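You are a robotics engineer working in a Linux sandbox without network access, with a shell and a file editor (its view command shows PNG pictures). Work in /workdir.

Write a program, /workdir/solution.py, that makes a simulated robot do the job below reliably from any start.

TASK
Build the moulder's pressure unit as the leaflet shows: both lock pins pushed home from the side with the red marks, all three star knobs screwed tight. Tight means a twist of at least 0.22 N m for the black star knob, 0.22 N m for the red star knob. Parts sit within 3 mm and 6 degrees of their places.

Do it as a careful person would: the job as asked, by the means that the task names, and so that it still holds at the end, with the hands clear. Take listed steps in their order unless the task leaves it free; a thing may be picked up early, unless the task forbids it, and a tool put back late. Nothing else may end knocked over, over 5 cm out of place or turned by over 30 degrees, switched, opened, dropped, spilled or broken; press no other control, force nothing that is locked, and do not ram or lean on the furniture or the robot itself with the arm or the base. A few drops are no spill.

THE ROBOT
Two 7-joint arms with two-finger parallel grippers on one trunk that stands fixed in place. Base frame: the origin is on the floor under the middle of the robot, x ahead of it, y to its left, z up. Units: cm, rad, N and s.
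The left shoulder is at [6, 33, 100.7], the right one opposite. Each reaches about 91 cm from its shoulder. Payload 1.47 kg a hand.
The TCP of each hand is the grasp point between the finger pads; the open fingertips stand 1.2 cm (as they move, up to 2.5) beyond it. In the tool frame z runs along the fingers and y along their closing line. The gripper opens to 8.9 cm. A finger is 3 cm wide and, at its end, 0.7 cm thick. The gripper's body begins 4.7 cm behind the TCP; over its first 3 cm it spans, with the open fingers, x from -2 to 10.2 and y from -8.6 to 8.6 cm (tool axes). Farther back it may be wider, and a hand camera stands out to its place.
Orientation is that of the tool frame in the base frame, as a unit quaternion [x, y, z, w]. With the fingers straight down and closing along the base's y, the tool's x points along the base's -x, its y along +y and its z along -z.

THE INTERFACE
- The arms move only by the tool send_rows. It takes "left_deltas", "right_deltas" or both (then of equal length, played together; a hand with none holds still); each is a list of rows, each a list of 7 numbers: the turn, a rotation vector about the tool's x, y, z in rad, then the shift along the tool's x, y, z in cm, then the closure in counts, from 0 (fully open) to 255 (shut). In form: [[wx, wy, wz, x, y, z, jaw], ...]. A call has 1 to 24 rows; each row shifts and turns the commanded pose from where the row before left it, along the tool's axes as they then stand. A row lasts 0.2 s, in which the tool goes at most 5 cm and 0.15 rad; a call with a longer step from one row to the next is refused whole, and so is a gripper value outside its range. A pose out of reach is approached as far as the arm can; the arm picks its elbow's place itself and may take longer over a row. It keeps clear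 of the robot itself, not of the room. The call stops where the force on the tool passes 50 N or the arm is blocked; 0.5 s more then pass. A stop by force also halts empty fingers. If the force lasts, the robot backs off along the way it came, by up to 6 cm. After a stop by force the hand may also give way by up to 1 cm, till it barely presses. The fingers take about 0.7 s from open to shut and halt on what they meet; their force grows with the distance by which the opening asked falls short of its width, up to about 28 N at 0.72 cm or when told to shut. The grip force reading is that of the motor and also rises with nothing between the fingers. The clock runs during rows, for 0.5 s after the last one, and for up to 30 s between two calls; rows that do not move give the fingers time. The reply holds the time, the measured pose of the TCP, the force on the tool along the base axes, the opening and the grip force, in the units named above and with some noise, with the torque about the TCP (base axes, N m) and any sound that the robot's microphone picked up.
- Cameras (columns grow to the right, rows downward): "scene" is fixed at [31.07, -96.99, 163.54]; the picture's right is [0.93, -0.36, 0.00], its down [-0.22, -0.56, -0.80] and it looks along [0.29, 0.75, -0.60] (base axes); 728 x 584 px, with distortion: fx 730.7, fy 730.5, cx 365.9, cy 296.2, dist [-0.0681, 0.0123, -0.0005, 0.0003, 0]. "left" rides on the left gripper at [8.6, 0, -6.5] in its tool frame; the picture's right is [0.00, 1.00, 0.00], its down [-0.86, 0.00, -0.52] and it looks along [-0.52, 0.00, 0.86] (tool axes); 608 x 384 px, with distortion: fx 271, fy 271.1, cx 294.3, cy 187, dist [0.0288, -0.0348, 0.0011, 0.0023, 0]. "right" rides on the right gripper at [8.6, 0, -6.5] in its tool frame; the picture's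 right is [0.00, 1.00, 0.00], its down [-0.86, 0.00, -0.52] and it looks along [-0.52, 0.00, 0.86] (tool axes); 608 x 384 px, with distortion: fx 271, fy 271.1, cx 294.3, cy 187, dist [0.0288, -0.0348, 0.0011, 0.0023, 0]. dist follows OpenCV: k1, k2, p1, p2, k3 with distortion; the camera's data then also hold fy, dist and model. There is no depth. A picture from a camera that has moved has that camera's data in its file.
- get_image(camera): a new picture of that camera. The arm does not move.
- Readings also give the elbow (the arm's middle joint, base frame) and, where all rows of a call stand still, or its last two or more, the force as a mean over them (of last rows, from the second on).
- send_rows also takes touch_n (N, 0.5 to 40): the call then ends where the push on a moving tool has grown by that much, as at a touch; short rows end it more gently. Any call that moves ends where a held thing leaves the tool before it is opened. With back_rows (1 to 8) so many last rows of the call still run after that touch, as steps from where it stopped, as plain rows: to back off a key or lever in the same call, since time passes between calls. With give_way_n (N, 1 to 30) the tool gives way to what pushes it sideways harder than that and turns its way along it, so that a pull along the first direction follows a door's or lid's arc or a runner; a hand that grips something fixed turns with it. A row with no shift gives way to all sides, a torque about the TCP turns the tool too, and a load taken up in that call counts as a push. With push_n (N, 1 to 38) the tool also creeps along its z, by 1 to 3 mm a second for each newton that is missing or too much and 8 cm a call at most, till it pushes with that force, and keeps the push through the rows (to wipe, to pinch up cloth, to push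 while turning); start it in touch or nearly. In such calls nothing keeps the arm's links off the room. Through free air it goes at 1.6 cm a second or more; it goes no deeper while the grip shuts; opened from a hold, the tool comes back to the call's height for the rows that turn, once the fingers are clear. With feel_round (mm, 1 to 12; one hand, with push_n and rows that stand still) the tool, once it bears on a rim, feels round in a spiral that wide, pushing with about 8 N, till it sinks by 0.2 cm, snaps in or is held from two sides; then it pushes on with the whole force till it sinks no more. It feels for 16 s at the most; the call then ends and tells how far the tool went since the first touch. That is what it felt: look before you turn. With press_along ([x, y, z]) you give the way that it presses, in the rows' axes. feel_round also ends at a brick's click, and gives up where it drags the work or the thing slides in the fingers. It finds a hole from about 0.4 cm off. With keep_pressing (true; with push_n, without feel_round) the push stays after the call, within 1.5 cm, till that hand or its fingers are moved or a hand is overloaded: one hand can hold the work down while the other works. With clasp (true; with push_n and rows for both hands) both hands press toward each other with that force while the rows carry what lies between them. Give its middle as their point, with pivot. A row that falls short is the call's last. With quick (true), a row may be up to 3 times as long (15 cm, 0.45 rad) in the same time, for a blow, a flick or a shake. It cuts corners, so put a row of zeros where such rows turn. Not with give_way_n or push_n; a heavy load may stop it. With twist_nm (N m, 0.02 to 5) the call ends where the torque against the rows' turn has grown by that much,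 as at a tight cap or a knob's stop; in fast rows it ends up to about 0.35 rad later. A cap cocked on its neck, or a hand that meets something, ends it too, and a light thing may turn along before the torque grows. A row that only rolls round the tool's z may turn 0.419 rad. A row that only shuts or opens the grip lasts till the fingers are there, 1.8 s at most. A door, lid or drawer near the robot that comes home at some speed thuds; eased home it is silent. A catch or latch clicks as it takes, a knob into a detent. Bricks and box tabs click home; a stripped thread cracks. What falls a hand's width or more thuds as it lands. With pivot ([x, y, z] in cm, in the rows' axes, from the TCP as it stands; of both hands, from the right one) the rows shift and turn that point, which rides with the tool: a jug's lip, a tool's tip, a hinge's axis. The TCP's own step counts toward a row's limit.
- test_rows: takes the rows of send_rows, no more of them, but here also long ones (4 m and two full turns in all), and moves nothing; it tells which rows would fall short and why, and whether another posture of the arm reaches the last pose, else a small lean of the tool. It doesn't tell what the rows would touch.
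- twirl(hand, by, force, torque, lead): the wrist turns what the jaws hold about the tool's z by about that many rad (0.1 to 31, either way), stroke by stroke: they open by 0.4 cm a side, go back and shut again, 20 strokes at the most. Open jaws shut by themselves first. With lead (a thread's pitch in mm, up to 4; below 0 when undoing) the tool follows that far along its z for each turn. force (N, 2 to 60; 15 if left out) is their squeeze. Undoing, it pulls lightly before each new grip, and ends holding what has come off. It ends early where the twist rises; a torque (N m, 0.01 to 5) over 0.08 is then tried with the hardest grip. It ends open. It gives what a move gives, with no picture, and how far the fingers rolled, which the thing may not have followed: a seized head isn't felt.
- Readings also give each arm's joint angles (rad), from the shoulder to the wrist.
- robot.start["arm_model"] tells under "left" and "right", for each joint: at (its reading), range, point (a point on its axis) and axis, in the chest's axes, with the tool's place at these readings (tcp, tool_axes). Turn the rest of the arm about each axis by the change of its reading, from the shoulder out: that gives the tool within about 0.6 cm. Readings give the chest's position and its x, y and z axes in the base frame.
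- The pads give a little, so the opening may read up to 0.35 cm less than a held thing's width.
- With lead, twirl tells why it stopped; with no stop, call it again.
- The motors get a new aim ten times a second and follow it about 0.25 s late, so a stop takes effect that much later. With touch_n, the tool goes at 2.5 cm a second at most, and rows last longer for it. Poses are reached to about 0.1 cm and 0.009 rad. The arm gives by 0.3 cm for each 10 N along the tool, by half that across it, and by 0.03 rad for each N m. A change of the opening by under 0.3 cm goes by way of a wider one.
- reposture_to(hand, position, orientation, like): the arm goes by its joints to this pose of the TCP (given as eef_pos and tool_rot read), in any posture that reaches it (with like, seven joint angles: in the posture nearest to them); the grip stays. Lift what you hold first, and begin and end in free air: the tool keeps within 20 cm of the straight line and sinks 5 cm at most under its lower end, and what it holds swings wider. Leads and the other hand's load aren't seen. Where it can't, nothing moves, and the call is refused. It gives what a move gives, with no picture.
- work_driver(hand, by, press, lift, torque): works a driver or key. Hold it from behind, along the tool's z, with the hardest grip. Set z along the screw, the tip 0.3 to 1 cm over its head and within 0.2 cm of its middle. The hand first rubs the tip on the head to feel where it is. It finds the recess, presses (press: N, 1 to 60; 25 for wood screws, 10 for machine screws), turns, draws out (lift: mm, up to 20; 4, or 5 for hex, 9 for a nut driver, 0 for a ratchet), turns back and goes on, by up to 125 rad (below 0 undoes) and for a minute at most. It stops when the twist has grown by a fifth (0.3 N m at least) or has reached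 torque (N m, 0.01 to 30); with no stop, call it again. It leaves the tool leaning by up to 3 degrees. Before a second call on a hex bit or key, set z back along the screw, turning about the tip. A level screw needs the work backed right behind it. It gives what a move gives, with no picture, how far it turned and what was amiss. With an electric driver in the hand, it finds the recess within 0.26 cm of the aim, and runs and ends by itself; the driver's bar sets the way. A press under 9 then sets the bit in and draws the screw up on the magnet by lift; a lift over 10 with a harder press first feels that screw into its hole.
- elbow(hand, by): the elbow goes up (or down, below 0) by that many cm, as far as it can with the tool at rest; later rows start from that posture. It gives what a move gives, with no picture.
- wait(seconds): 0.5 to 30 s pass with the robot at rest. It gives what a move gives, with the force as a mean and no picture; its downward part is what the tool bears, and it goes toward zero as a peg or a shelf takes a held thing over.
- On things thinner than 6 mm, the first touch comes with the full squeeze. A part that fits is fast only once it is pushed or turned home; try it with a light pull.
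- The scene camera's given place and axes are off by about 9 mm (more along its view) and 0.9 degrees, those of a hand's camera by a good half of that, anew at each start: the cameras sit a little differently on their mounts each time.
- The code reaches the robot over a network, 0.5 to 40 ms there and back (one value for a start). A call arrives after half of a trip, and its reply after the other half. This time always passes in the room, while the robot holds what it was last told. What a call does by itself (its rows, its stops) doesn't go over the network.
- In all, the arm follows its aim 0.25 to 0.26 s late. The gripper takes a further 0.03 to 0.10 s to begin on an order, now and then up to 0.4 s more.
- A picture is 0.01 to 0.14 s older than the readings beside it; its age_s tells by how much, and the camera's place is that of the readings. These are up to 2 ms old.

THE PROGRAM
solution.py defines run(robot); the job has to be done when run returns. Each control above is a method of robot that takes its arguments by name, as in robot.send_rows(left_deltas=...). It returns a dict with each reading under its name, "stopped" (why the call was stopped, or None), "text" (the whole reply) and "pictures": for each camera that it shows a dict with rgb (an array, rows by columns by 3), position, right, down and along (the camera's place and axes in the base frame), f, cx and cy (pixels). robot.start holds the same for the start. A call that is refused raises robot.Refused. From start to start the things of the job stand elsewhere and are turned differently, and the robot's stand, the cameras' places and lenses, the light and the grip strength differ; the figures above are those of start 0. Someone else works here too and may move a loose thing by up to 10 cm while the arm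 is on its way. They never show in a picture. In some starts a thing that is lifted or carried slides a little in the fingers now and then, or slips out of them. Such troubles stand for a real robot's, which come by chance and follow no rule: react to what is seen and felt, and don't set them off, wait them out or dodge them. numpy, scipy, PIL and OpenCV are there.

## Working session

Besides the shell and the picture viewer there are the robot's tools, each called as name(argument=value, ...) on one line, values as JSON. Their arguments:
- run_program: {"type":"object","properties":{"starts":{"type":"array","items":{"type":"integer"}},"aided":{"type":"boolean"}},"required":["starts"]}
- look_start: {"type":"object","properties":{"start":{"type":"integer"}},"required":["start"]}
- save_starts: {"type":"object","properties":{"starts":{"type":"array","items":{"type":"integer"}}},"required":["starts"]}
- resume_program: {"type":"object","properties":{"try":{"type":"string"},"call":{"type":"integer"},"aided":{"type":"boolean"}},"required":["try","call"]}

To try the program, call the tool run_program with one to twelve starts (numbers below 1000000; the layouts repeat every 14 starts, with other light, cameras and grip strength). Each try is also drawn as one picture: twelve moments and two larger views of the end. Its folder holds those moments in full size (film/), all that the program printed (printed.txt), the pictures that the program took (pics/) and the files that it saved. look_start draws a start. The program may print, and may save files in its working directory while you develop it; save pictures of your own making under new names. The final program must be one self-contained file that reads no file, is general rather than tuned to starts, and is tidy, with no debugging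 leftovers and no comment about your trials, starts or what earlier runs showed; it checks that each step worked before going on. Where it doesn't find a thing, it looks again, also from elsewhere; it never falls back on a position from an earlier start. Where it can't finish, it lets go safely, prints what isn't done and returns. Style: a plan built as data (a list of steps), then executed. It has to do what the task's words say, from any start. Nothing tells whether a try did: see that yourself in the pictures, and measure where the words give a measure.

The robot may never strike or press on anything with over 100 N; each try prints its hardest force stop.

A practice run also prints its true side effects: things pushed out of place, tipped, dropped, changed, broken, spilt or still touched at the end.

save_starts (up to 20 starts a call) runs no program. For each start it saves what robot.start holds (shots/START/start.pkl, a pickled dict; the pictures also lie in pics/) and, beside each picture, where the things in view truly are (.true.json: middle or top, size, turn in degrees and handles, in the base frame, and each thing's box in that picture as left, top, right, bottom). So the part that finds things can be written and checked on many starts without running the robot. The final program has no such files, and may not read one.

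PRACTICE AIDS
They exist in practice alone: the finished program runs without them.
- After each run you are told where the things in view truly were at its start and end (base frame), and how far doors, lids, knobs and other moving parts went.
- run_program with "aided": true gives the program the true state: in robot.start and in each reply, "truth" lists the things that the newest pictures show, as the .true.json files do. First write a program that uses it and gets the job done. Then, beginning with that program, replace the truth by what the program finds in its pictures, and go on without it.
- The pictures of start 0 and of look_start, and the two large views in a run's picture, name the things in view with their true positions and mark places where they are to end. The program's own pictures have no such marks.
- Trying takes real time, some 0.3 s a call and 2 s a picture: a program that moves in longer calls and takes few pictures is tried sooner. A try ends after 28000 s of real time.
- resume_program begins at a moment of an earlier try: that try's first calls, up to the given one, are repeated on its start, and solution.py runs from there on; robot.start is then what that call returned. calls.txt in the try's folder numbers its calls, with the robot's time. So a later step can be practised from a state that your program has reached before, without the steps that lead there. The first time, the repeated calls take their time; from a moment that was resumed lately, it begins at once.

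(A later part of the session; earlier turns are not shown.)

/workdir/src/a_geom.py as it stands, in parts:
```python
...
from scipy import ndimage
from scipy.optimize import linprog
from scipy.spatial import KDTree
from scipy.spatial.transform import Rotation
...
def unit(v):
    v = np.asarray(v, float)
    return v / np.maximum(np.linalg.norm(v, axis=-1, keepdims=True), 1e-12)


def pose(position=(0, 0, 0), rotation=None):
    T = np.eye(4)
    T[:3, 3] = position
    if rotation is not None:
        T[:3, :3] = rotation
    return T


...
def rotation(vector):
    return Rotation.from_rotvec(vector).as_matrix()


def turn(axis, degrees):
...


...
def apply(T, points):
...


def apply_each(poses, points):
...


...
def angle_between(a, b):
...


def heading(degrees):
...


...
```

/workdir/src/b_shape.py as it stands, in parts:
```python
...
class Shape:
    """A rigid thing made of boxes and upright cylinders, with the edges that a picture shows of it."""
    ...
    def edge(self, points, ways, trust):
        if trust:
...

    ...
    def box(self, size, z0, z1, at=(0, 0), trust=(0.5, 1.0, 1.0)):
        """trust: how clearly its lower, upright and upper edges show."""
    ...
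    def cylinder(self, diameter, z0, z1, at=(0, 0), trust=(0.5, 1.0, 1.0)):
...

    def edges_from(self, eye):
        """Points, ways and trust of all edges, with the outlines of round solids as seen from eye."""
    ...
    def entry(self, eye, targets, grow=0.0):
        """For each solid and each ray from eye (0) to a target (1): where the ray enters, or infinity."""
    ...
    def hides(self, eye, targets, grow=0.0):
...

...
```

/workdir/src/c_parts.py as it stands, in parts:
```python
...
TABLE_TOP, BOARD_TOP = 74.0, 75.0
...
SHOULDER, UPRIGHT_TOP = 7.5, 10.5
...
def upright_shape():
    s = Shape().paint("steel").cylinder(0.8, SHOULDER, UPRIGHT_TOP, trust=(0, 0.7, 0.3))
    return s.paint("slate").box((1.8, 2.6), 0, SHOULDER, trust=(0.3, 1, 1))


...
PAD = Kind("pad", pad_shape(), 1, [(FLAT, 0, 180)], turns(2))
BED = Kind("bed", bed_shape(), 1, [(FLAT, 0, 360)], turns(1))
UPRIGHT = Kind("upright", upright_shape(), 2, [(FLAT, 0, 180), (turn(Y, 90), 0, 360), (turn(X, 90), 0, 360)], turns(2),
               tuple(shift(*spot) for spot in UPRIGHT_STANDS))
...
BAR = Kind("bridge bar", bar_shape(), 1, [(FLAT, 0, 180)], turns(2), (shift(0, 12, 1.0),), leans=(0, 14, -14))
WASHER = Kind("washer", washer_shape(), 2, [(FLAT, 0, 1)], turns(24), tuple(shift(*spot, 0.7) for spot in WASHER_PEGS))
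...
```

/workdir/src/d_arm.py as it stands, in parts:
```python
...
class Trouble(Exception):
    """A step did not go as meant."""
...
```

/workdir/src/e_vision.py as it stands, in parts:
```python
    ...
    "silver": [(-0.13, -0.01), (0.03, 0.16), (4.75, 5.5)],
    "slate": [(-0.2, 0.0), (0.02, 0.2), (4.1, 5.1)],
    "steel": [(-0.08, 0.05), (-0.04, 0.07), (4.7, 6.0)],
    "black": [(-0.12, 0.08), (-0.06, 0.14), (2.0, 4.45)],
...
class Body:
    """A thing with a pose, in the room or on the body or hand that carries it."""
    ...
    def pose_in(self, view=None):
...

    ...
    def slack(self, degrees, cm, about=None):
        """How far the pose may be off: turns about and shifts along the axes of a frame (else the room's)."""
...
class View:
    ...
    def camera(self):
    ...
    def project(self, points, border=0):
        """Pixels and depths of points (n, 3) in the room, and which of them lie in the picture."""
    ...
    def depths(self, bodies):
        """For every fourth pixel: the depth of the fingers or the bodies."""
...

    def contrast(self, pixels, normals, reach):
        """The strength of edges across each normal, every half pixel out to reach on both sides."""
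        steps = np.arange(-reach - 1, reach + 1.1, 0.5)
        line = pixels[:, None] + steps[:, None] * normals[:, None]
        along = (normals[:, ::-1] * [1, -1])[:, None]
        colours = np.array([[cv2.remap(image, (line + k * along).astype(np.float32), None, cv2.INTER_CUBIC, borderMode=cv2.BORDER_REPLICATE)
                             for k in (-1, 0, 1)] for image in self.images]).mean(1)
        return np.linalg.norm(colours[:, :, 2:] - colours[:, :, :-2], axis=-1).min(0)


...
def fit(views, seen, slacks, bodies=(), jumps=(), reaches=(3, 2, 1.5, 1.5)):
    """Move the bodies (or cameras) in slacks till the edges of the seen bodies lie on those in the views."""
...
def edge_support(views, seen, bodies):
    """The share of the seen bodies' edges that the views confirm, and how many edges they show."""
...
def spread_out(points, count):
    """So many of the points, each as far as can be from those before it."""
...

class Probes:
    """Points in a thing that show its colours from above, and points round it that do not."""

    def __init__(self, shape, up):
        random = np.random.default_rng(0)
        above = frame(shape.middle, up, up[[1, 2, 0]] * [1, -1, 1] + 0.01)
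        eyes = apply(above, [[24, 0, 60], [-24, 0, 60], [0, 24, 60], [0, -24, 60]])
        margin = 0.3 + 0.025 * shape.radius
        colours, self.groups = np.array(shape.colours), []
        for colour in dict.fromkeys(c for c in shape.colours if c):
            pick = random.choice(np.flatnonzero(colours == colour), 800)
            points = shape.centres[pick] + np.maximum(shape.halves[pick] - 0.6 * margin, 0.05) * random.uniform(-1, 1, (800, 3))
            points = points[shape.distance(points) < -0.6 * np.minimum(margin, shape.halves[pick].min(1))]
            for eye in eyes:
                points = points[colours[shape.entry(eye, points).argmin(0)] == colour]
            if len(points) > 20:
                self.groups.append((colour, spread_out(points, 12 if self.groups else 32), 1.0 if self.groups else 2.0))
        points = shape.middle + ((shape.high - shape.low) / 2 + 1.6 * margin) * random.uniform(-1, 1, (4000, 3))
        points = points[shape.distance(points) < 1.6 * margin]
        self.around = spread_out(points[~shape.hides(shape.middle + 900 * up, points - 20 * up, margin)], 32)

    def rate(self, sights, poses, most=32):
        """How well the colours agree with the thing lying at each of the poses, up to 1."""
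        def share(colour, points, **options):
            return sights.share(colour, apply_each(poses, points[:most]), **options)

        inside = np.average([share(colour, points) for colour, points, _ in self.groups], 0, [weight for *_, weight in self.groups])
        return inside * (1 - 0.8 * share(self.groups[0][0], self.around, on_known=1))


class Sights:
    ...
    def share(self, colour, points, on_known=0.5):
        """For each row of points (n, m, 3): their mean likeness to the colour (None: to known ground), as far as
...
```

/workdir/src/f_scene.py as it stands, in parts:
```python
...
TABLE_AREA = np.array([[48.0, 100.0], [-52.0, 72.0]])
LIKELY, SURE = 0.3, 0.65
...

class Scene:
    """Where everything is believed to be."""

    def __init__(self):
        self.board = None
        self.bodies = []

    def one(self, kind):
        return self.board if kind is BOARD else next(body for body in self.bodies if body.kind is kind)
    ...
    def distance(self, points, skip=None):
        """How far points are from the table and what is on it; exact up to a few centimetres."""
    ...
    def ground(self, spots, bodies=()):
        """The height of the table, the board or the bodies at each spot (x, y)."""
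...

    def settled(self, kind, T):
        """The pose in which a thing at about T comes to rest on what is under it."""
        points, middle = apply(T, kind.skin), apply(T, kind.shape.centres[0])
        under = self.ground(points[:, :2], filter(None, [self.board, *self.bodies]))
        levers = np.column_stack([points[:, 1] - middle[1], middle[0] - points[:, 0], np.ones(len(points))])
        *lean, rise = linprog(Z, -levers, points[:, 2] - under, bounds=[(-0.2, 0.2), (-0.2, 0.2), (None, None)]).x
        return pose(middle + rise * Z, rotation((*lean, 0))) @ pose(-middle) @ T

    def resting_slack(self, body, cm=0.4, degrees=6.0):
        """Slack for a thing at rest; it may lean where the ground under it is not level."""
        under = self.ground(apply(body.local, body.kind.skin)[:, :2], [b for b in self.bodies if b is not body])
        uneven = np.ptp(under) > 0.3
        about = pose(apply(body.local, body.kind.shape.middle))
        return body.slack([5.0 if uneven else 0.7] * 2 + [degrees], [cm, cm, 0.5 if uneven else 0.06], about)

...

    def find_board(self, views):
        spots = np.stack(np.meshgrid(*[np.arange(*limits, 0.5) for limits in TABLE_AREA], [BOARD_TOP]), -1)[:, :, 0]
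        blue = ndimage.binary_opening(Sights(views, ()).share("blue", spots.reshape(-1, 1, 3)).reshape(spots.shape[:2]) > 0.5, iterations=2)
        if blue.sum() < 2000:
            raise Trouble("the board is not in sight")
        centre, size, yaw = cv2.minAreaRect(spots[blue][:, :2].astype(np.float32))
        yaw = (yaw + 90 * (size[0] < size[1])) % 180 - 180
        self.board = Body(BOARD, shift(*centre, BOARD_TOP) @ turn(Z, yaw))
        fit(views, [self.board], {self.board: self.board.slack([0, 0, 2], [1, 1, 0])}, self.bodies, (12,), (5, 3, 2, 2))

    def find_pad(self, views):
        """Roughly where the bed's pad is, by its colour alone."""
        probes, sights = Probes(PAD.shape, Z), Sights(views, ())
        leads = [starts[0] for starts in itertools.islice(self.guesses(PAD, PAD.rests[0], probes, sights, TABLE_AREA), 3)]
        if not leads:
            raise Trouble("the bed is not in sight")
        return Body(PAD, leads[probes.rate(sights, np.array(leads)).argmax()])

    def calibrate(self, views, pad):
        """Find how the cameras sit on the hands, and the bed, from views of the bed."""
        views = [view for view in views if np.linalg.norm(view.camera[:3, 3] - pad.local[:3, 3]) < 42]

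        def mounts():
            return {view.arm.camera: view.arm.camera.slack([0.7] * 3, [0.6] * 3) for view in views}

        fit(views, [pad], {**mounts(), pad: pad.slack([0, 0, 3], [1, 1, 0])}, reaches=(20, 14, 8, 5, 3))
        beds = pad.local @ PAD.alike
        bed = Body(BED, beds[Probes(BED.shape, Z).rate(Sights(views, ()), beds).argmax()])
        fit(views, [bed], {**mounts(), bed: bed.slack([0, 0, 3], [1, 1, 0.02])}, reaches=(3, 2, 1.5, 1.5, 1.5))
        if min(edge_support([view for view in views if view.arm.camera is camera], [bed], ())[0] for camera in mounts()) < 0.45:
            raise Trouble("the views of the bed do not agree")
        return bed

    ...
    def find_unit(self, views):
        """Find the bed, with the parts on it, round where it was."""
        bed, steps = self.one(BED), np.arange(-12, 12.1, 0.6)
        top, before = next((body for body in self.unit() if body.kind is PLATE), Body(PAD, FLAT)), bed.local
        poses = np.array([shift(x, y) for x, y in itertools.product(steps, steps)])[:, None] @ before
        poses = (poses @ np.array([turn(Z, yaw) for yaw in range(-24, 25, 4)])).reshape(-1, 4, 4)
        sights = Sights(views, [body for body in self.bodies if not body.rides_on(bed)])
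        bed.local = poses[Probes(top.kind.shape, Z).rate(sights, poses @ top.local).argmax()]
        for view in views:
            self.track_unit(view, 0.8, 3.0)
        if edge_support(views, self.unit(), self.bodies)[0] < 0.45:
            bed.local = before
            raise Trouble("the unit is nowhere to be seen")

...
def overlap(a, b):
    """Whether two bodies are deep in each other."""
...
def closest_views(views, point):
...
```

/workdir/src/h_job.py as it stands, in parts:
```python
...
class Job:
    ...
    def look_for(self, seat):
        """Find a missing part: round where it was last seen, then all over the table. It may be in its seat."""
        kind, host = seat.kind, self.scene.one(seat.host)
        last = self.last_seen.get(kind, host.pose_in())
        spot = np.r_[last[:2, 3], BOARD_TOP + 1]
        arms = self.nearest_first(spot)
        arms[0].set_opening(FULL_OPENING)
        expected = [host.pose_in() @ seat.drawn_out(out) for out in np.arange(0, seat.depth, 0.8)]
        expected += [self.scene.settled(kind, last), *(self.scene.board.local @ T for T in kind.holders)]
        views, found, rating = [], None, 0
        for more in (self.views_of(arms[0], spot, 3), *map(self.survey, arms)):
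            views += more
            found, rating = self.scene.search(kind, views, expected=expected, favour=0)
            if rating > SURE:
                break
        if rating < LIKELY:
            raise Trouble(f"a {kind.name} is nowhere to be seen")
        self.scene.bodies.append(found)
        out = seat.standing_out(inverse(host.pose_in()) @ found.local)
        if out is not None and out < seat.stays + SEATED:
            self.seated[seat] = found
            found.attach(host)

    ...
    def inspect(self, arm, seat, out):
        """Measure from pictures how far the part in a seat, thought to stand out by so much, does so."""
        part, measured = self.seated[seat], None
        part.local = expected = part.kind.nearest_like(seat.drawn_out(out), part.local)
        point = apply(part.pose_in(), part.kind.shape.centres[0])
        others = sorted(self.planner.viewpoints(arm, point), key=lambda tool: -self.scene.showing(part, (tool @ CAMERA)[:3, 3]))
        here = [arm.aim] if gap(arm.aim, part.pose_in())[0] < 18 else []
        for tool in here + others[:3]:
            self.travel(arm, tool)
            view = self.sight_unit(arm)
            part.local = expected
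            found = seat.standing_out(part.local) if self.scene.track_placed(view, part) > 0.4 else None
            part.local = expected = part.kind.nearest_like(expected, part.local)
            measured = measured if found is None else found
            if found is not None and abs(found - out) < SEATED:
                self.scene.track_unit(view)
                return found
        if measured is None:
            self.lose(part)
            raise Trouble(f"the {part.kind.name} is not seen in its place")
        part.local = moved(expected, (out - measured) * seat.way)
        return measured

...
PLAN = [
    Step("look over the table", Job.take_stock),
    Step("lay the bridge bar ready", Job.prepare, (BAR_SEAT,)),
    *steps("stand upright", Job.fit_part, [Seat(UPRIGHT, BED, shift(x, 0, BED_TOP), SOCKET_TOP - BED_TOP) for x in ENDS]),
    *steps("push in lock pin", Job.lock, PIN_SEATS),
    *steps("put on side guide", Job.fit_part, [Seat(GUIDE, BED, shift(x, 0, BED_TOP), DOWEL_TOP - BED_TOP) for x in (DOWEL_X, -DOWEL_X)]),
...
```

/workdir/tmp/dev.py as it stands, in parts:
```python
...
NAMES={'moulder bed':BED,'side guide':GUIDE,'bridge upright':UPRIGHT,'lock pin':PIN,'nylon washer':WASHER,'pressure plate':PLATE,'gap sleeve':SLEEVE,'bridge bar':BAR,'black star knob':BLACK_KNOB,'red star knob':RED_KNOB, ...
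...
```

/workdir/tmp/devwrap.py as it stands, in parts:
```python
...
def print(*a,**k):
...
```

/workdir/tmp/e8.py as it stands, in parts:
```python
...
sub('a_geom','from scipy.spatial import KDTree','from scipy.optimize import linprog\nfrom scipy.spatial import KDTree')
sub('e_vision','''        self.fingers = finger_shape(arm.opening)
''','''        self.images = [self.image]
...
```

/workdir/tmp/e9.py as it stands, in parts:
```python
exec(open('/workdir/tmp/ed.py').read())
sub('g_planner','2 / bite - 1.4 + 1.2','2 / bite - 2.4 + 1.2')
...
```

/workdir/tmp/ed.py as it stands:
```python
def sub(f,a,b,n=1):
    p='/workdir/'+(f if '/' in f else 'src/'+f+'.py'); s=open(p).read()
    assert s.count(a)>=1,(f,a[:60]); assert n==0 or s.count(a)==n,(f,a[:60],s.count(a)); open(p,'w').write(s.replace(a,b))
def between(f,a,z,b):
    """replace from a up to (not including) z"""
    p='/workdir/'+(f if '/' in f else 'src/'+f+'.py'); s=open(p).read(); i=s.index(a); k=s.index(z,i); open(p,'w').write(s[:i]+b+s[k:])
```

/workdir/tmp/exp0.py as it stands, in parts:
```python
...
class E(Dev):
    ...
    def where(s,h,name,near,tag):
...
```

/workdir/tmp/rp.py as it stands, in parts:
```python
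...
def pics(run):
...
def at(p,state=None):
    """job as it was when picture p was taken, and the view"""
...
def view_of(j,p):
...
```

View /workdir/tmp/a.png

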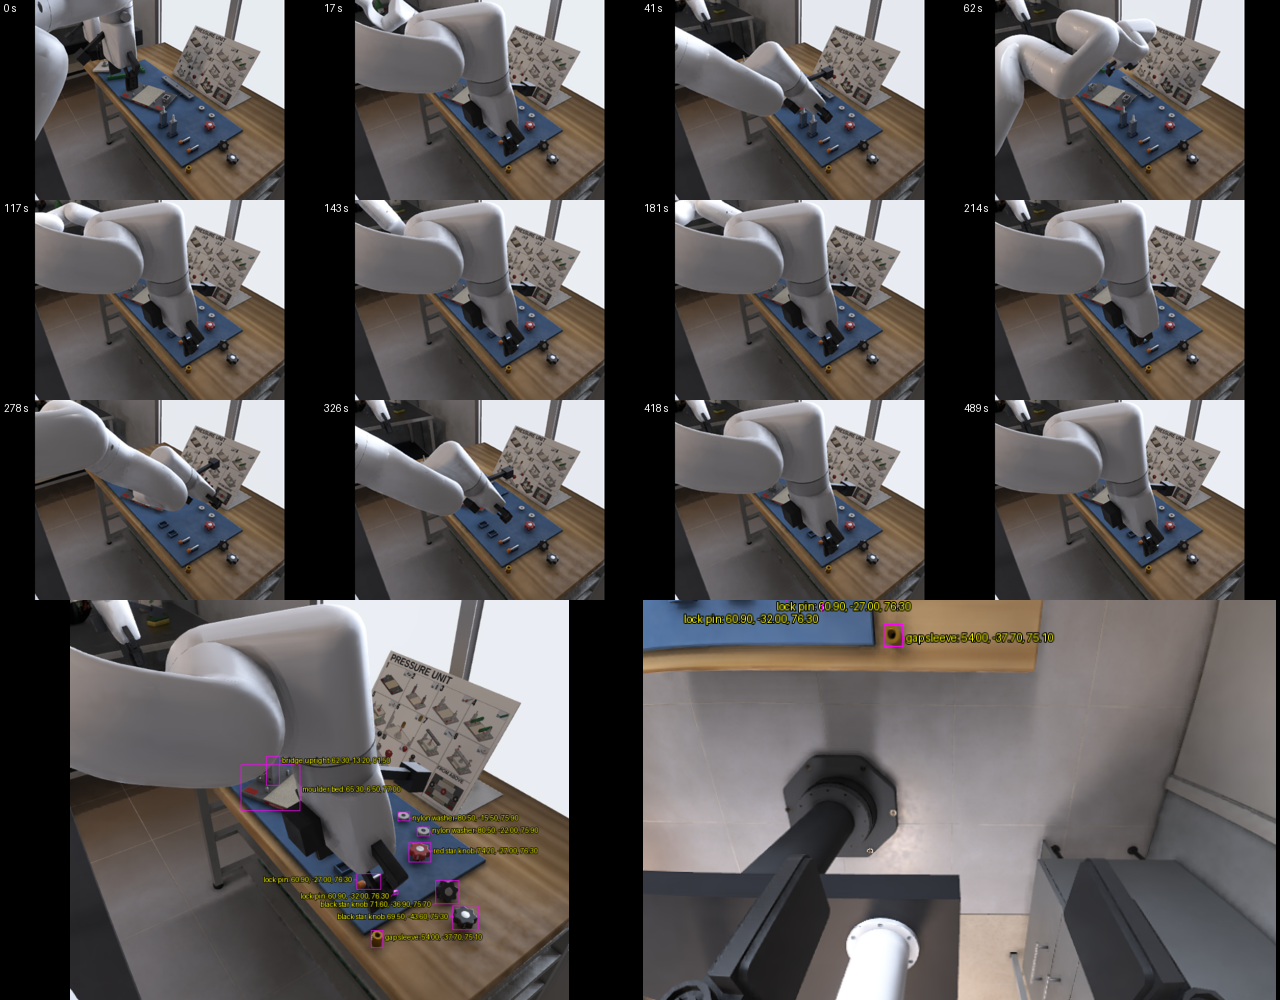

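```bash
cd /workdir
cp -r src tmp/src_018 && export OMP_NUM_THREADS=1 OPENBLAS_NUM_THREADS=1 && cat > tmp/e10.py <<'E'
exec(open('/workdir/tmp/ed.py').read())
p='/workdir/src/e_vision.py'; s=open(p).read(); s=s[:s.index('class Probes:')]+'''class Template:
    """What a shape shows from each of many sides: points inside it with their colours, and points on its edges."""

    def __init__(self, shape):
        random, count = np.random.default_rng(0), np.arange(120)
        heights = 1 - (count + 0.5) / 60
        self.sides = np.array([np.sqrt(1 - z ** 2) * heading(137.5 * k) + z * Z for k, z in zip(count, heights)])
        self.colours = list(dict.fromkeys(filter(None, shape.colours)))
        paints = np.array([self.colours.index(colour) if colour else -1 for colour in shape.colours])
        solids = random.choice(len(paints), 400, p=unit(np.sqrt(shape.halves.prod(1))) ** 2 / 2 + 0.5 / len(paints))
        cores = shape.centres[solids] + np.maximum(shape.halves[solids] - 0.2, 0.05) * random.uniform(-1, 1, (400, 3))
        cores = cores[shape.distance(cores) < -np.minimum(0.15, 0.5 * shape.halves[solids].min(1))]
        rows = []
        for side in self.sides:
            eye = shape.middle + 30 * side
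            paint = paints[shape.entry(eye, cores).argmin(0)]
            odds = (paint >= 0) / np.sqrt(np.bincount(paint + 1)[paint + 1])
            inner = random.choice(len(cores), 24, p=odds / odds.sum())
            points, ways, trust = shape.edges_from(eye)
            odds = np.cumsum(trust ** 2 * ~shape.hides(eye, points, -0.03))
            rim = np.searchsorted(odds, (np.arange(32) + 0.5) / 32 * odds[-1])
            rows.append((cores[inner], paint[inner], points[rim], points[rim] + 0.2 * ways[rim]))
        self.inner, self.paint, self.rim, self.beside = map(np.array, zip(*rows))


@functools.cache
def template_of(kind):
    return Template(kind.shape)


class Sights:
    """Views, with what the known bodies hide and explain in them."""

    def __init__(self, views, bodies):
        self.views, self.bodies = views, bodies
        self.depths = {view: view.depths(bodies) for view in views}
        self.stray_edges = functools.cache(lambda view: view.stray_edges(bodies))

    def find(self, view, points):
        """Rows, columns and pixels of points (..., 3) in a view, and which of them show."""
        pixels, depth, shown = view.project(points.reshape(-1, 3))
        column, row = ((pixels.T + 0.5) * shown).astype(int)
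        shown &= depth < np.minimum(self.depths[view][row // 4, column // 4] + 0.1, 45)
        return [values.reshape(points.shape[:-1] + values.shape[1:]) for values in (row, column, pixels, shown)]

    def mean(self, points, picture):
        """For each point: the mean of picture(view) over the views in which it shows."""
        total, count = np.zeros((2, len(points)))
        for view in self.views:
            row, column, _, shown = self.find(view, points)
            total += shown * picture(view)[row, column]
            count += shown
        return total / np.maximum(count, 1)

    def sides(self, kind, poses):
        """For each view: the poses that it has in sight, and from which side it sees each."""
        middles = poses[:, :3] @ np.r_[kind.shape.middle, 1]
        for view in self.views:
            near = np.flatnonzero(view.project(middles, -8 * kind.shape.radius)[2])
            towards = np.einsum("nij,ni->nj", poses[near, :3, :3], view.camera[:3, 3] - middles[near])
            yield view, near, (towards @ template_of(kind).sides.T).argmax(1)

    def colours(self, kind, poses, most=24):
        """How well the colours agree with a thing at each of the poses, up to 1."""
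        template, (total, count) = template_of(kind), np.zeros((2, len(poses)))
        for view, near, side in self.sides(kind, poses):
            row, column, _, shown = self.find(view, apply_each(poses[near], template.inner[side, :most]))
            likeness = np.array([view.likeness(colour) for colour in template.colours])
            total[near] += (shown * likeness[template.paint[side, :most], row, column]).sum(1)
            count[near] += shown.sum(1)
        return total / np.maximum(count, 0.5 * most)

    def edges(self, kind, poses, blur):
        """How well the edges that nothing known explains, blurred so much, agree with a thing at each of the poses."""
        template, (total, count) = template_of(kind), np.zeros((2, len(poses)))
        for view, near, side in self.sides(kind, poses):
            row, column, pixels, shown = self.find(view, apply_each(poses[near], template.rim[side]))
            dx, dy = np.moveaxis(view.project(apply_each(poses[near], template.beside[side]).reshape(-1, 3))[0].reshape(pixels.shape) - pixels, -1, 0)
            field = np.hypot(1, blur) * cv2.GaussianBlur(self.stray_edges(view), (0, 0), blur)[row, column]
            along = (field[..., 0] * (dy * dy - dx * dx) - field[..., 1] * 2 * dx * dy) / (dx * dx + dy * dy + 0.05)
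            total[near] += (shown * along.clip(-0.1, 0.7)).sum(1)
            count[near] += shown.sum(1)
        return np.maximum(total, 0) / (count + 16)

    def clutter(self, view):
        """For each pixel: how many unexplained edges lie round it."""
        return cv2.GaussianBlur(np.linalg.norm(cv2.GaussianBlur(self.stray_edges(view), (0, 0), 1.5), axis=2), (0, 0), 7)
'''
open(p,'w').write(s)
sub('e_vision','''    def contrast(self, pixels''','''    def stray_edges(self, bodies):
        """For each pixel: its edge's strength times the cosine and sine of twice its normal's angle; weakened where
        the bodies have an edge."""
        dx, dy = (cv2.Sobel(self.image, cv2.CV_32F, *order, scale=1 / 8) for order in ((1, 0), (0, 1)))
        field = np.dstack([(dx * dx - dy * dy).sum(2), 2 * (dx * dy).sum(2)])
        size, weight = np.sqrt(np.linalg.norm(field, axis=2)), np.ones(field.shape[:2], np.float32)
        for body in bodies:
            _, pixels, normals, _, _ = self.edges(body, bodies)
            strokes = pixels[:, None] + 6 * body.kind.shape.spacing * normals[:, None, ::-1] * [[1, -1], [-1, 1]]
            cv2.polylines(weight, np.rint(strokes).astype(np.int32), False, 0.1, 3)
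        return field * (weight / (size * (size + 12) + 1e-6))[..., None]

    def contrast(self, pixels''')
sub('e_vision','"slate": [(-0.2, 0.0), (0.02, 0.2), (4.1, 5.1)],','"slate": [(-0.2, 0.03), (-0.03, 0.2), (3.9, 5.5)],')
sub('e_vision','"steel": [(-0.08, 0.05), (-0.04, 0.07), (4.7, 6.0)],','"steel": [(-0.08, 0.06), (-0.08, 0.07), (4.2, 6.0)],')
between('f_scene','    def settled(self','    def resting_slack','')
between('f_scene','    def resting_slack','    def find_board','''    def resting_slack(self, body):
        """Slack for a thing at rest; it may lean unless it lies in one of its usual ways on level ground."""
        under = self.ground(apply(body.local, body.kind.skin)[:, :2], [b for b in self.bodies if b is not body])
        level = np.ptp(under) < 0.3 and min(angle_between(body.local[2, :3], rest[0][2, :3]) for rest in body.kind.rests) < 3
        about = pose(apply(body.local, body.kind.shape.middle))
        return body.slack([0.7 if level else 5.0] * 2 + [6.0], [0.4, 0.4, 0.06 if level else 0.5], about)

    def best_of(self, kind, starts, sights):
        """The body that fits the views best from any of these poses, and its rating."""
        rivals = [Body(kind, T @ turn(Z, spin)) for T in starts for spin in kind.spins]
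        views = closest_views(sights.views, apply(starts[0], kind.shape.middle))
        for most, jump, reaches, keep in ((2, 5 + int(kind.shape.radius), (3,), 3), (4, 4, (3, 2, 1.5, 1.5), 1)):
            ratings = {}
            for body in rivals:
                fit(views[:most], [body], {body: self.resting_slack(body)}, self.bodies, (jump,), reaches)
                ratings[body] = edge_support(views[:most], [body], self.bodies)[0] * np.sqrt(sights.colours(kind, body.local[None])[0])
            rivals = sorted(rivals, key=ratings.get, reverse=True)[:keep]
        return rivals[0], ratings[rivals[0]]

    def search(self, kind, views, area=TABLE_AREA, expected=(), favour=0.1, rounds=1):
        """The likeliest thing of a kind in the views, other than the known bodies, and its rating. The expected
        poses are tried first, and with some favour."""
        sights, best = Sights(views, self.bodies), (None, 0.0)

        def leads():
            for T in expected:
                yield [T], favour, [body for body in self.bodies if body.kind is kind]
            hunt = Hunt(self, kind, sights, area)
            for _ in range(rounds):
                for starts in itertools.islice(hunt.leads(), 4):
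                    yield starts, 0.0, self.bodies

        for starts, bonus, others in leads():
            body, rating = self.best_of(kind, starts, sights)
            if rating + bonus > best[1] and not any(overlap(body, other) for other in others):
                best = body, rating + bonus
            if best[1] > SURE:
                break
        return best

''')
sub('f_scene','''        blue = ndimage.binary_opening(Sights(views, ()).share("blue", spots.reshape(-1, 1, 3)).reshape(spots.shape[:2]) > 0.5, iterations=2)
''','''        blue = Sights(views, ()).mean(spots.reshape(-1, 3), lambda view: view.likeness("blue"))
        blue = ndimage.binary_opening(blue.reshape(spots.shape[:2]) > 0.5, iterations=2)
''')
between('f_scene','        """Roughly where the bed\'s pad','    def calibrate','''        """Roughly where the bed's pad is."""
        starts = next(Hunt(self, PAD, Sights(views, ()), TABLE_AREA, tumbled=0).leads(), None)
        if starts is None:
            raise Trouble("the bed is not in sight")
        return Body(PAD, starts[0])

''')
sub('f_scene','Probes(BED.shape, Z).rate(Sights(views, ()), beds)','Sights(views, ()).colours(BED, beds)')
sub('f_scene','Probes(top.kind.shape, Z).rate(sights, poses @ top.local)','sights.colours(top.kind, poses @ top.local)')
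sub('f_scene','class Scene:','''class Hunt:
    """A random search for the poses of a thing that best suit some views: lying in its usual ways, or (for a share
    of the tries) tumbled anyhow onto what is under it."""
    CELL = 0.4

    def __init__(self, scene, kind, sights, area, tumbled=0.6):
        self.kind, self.sights, self.tumbled, self.corner = kind, sights, tumbled, area[:, 0]
        self.random, self.hull = np.random.default_rng(0), spread_out(kind.skin, 60)
        grid = np.stack(np.meshgrid(*[np.arange(*limits, self.CELL) for limits in area], indexing="ij"), -1)
        spots = grid.reshape(-1, 2)
        layers = [[body for body in scene.bodies if body.pose_in()[2, 3] < top] for top in (BOARD_TOP + SHOULDER, np.inf)]
        self.grounds = np.array([scene.ground(spots, filter(None, [scene.board, *bodies])).reshape(grid.shape[:2]) for bodies in layers])
        self.grounds = ndimage.minimum_filter(self.grounds, (1, 2, 2))
        self.core = kind.shape.centres[kind.shape.colours.index(kind.colour)]
        seeds = np.column_stack([np.tile(spots, (4, 1)), np.tile(self.grounds.ravel(), 2)])
        seeds[:, 2] += np.repeat([0.2, 1.0], len(seeds) // 2) * self.random.uniform(0.3, 1 + 0.6 * min(kind.shape.radius, 5), len(seeds))
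        odds = sights.mean(seeds, lambda view: view.likeness(kind.colour)) ** 3
        self.seeds = seeds[odds > 0.03]
        self.odds = odds[odds > 0.03] * (0.02 + sights.mean(self.seeds, sights.clutter) * (kind.shape.halves[0, :2].min() < 2))

    def clearance(self, poses):
        """How high each pose is above the nearer of the two grounds: without the bar's storey, and with it."""
        points = apply_each(poses, self.hull)
        cells = np.clip(np.rint((points[..., :2] - self.corner) / self.CELL).astype(int), 0, np.array(self.grounds.shape[1:]) - 1)
        low, high = (points[..., 2] - self.grounds[:, cells[..., 0], cells[..., 1]]).min(2)
        return np.where(np.abs(high) < np.abs(low), high, low)

    def sown(self, count):
        """Random poses on the ground at spots of the right colour, and which of them may tumble."""
        free = self.random.random(count) < self.tumbled
        lays = np.array([rest[0][:3, :3] for rest in self.kind.rests])[self.random.integers(len(self.kind.rests), size=count)]
        leans = self.random.normal(size=(count, 3)) * (free * self.random.choice([0.1, 0.4, 1.5], count))[:, None]
        poses = np.tile(np.eye(4), (count, 1, 1))
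        poses[:, :3, :3] = rotation(np.outer(self.random.uniform(0, 2 * np.pi, count), Z)) @ rotation(leans) @ lays
        poses[:, :3, 3] = self.random.choice(self.seeds, count, p=self.odds / self.odds.sum()) - poses[:, :3, :3] @ self.core
        poses[:, 2, 3] -= self.clearance(poses)
        return poses, free

    def varied(self, poses, free, size):
        """The poses, each shifted and turned a little at random."""
        steps = size * self.random.normal(size=(len(poses), 6)) * (self.random.random((len(poses), 6)) < 0.6)
        steps[~free] *= [0, 0, 1, 1, 1, 0]
        middles, poses = poses[:, :3] @ np.r_[self.core, 1], poses.copy()
        poses[:, :3, :3] = rotation(1.3 * steps[:, :3] / self.kind.shape.radius) @ poses[:, :3, :3]
        poses[:, :3, 3] = middles + steps[:, 3:] - poses[:, :3, :3] @ self.core
        clearance = self.clearance(poses)
        poses[:, 2, 3] += np.where(free, clearance.clip(-0.15, 0.4), 0) - clearance
        return poses

    def leads(self):
        """Spot by spot, the best poses found."""
        if not len(self.seeds):
            return
        poses, free = self.sown(40000)
        keep = np.argsort(-self.sights.colours(self.kind, poses, 8))[:8000]
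        poses, free = poses[keep], free[keep]
        for blur, count, size in ((4, 300, 0.5), (4, 150, 0.4), (3, 100, 0.3), (2, 60, 0.2), (1.5, 40, 0.12), (1, 40, 0)):
            merit = self.sights.colours(self.kind, poses) * (0.1 + self.sights.edges(self.kind, poses, blur)) * np.where(free, 0.92, 1)
            order = np.argsort(-merit)
            niches = np.column_stack([poses[:, :3] @ np.r_[self.core, 1] / 1.5, 1.4 * poses[:, :3, 2], free])[order]
            keep = order[np.sort(np.unique(np.rint(niches), axis=0, return_index=True)[1])[:count]]
            poses, free, merit = poses[keep], free[keep], merit[keep]
            if size:
                brood = np.tile(np.arange(len(poses)), 3000 // count)
                poses, free = np.vstack([poses, self.varied(poses[brood], free[brood], size)]), np.r_[free, free[brood]]
        while len(poses):
            here = np.linalg.norm((poses - poses[0])[:, :2] @ np.r_[self.core, 1], axis=1) < 1 + 0.5 * self.kind.shape.radius
            yield poses[here & (merit > 0.7 * merit[0])][:6]
            poses, merit = poses[~here], merit[~here]


class Scene:''')
sub('c_parts','''    s = Shape().paint("steel").cylinder(0.8, SHOULDER, UPRIGHT_TOP, trust=(0, 0.7, 0.3))
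    return s.paint("slate").box((1.8, 2.6), 0, SHOULDER, trust=(0.3, 1, 1))''','''    s = Shape().paint("slate").box((1.8, 2.6), 0, SHOULDER, trust=(0.3, 1, 1))
    return s.paint("steel").cylinder(0.8, SHOULDER, UPRIGHT_TOP, trust=(0, 0.7, 0.3))''')
sub('f_scene','kind.shape.centres[kind.shape.colours.index(kind.colour)]','kind.shape.centres[0]')
sub('a_geom','from scipy.optimize import linprog\n','')
sub('h_job','[self.scene.settled(kind, last), *(self.scene.board.local @ T for T in kind.holders)]','[self.scene.board.local @ T for T in kind.holders]')
E
python tmp/e10.py && cat > tmp/t26.py <<'E'
exec(open('/workdir/tmp/rp.py').read())
def terr(b,truth):
    ts=[t for t in truth if NAMES.get(t['name']) is b.kind]; c=apply(b.pose_in(),b.kind.shape.middle)
    if not ts: return 'no truth'
    t=min(ts,key=lambda t:np.linalg.norm(t['centre']-c)); return f"err{c-t['centre']} t{angle_between(b.pose_in()[:3,2],Z):.0f}/{t['tilt']}"
if __name__=='__main__':
  for run,ns,kind in (('017_start30',(17,18,19),BAR),('018_start30',(27,28,29),UPRIGHT),('018_start34',(20,21,22),UPRIGHT),('018_start36',(64,65,66),WASHER)):
    P=pics(run); j,v=at(P[ns[-1]]); S=j.scene; vs=[view_of(j,P[n]) for n in ns]; truth=sum((P[n]['truth'] for n in ns),[])
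    t0=time.time(); si=Sights(vs,S.bodies); h=Hunt(S,kind,si,TABLE_AREA); print(run,len(h.seeds),'%.1fs'%(time.time()-t0))
    for r in range(2):
        t0=time.time()
        for starts in itertools.islice(h.leads(),3):
            b,rt=S.best_of(kind,starts,si); print('   ',r,len(starts),'%.2f'%rt,terr(Body(kind,starts[0]),truth),'->',terr(b,truth),'%.1fs'%(time.time()-t0))
E
python tmp/t26.py
```

```text
017_start30 4683 0.6s
    0 6 0.79 err[ 0.05 -0.12 -0.26] t3/0 -> err[-0.01 -0.03  0.  ] t2/0 2.2s
    1 6 0.79 err[-0.   -0.04  0.  ] t0/0 -> err[-0.01 -0.04  0.  ] t1/0 2.1s
018_start30 12457 0.6s
    0 6 0.46 err[16.91  2.41 -1.1 ] t127/0 -> err[16.99  2.5  -1.15] t127/0 2.1s
    0 2 0.57 err[0.09 0.05 0.05] t0/0 -> err[0.09 0.02 0.02] t0/0 2.3s
    0 6 0.72 err[18.42  7.02 -2.87] t86/0 -> err[18.21 10.82 -4.45] t89/0 2.6s
    1 6 0.47 err[17.39  5.23 -1.76] t125/0 -> err[17.85  8.47 -4.08] t102/0 2.0s
    1 2 0.58 err[ 0.06 -0.    0.05] t0/0 -> err[0.12 0.02 0.03] t1/0 2.2s
    1 6 0.41 err[-12.22 -11.37  -5.53] t106/0 -> err[-11.67 -13.82  -5.45] t88/0 2.5s
018_start34 24168 0.6s
    0 6 0.79 err[-2.89 -0.86  0.15] t90/93 -> err[-2.86 -0.86  0.16] t87/93 1.8s
    0 6 0.70 err[12.69 -3.63 -0.7 ] t125/93 -> err[12.64 -3.35 -0.6 ] t124/93 2.0s
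    0 6 0.63 err[17.63  7.17 -0.73] t121/93 -> err[18.61  7.3  -0.54] t115/93 2.2s
    1 5 0.84 err[-0.06  0.08  0.15] t90/93 -> err[-0.02  0.02 -0.03] t94/93 1.6s
    1 6 0.66 err[12.76 -1.77 -1.61] t84/93 -> err[12.58 -1.61 -1.43] t86/93 1.9s
    1 6 0.65 err[19.51  9.03 -2.3 ] t90/93 -> err[18.35  8.83  1.65] t0/93 2.0s
018_start36 7686 0.6s
    0 6 0.81 err[-0.14  0.11  0.61] t162/180 -> err[ 0.07 -0.05  0.12] t171/180 2.0s
    0 2 0.56 err[-12.75  15.21   5.42] t48/180 -> err[-13.09  15.06   5.66] t44/180 2.0s
    0 5 0.28 err[-13.65  10.86   5.6 ] t84/180 -> err[-14.12  10.96   5.21] t79/180 2.3s
    1 6 0.88 err[-0.01 -0.01  0.18] t13/180 -> err[ 0.07 -0.07  0.03] t6/180 1.8s
```

```bash
cd /workdir; wc -l src/*; ls tmp | head -100
```

```text
   108 src/a_geom.py
   135 src/b_shape.py
   186 src/c_parts.py
   219 src/d_arm.py
   330 src/e_vision.py
   293 src/f_scene.py
   319 src/g_planner.py
   441 src/h_job.py
  2031 total
a.png
b.png
ba.py
ba1.pkl
ba1.py
ba2.pkl
ba2.py
ba3.py
ba4.pkl
ba4.py
ba5.py
colours.pkl
crop.py
dev.py
devwrap.py
dims.py
e1.py
e10.py
e2.py
e3.py
e4.py
e5.py
e6.py
e7.py
e8.py
e9.py
ed.py
exp0.py
grip.py
kin0.py
m0.png
m12.png
m4.png
m8.png
meas.py
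mont.py
mounts.pkl
mounts_old.pkl
o1
o1.txt
o2
o2.txt
ortho.py
rp.py
scene0.pkl
scene1.pkl
scene10.pkl
scene11.pkl
scene12.pkl
scene13.pkl
scene2.pkl
scene3.pkl
scene4.pkl
scene5.pkl
scene6.pkl
scene7.pkl
scene8.pkl
scene9.pkl
sheet.py
show.py
src_018
t1.py
t10.py
t11.py
t12.py
t13.py
t14.py
t15.py
t16.py
t17.py
t18.py
t19.py
t2.py
t20.py
t21.py
t22.py
t23.py
t24.py
t25.py
t26.py
t3.py
t4.py
t5.py
t6.py
t7.py
t8.py
t9.py
truths.pkl
truths.py
zoom.py
```

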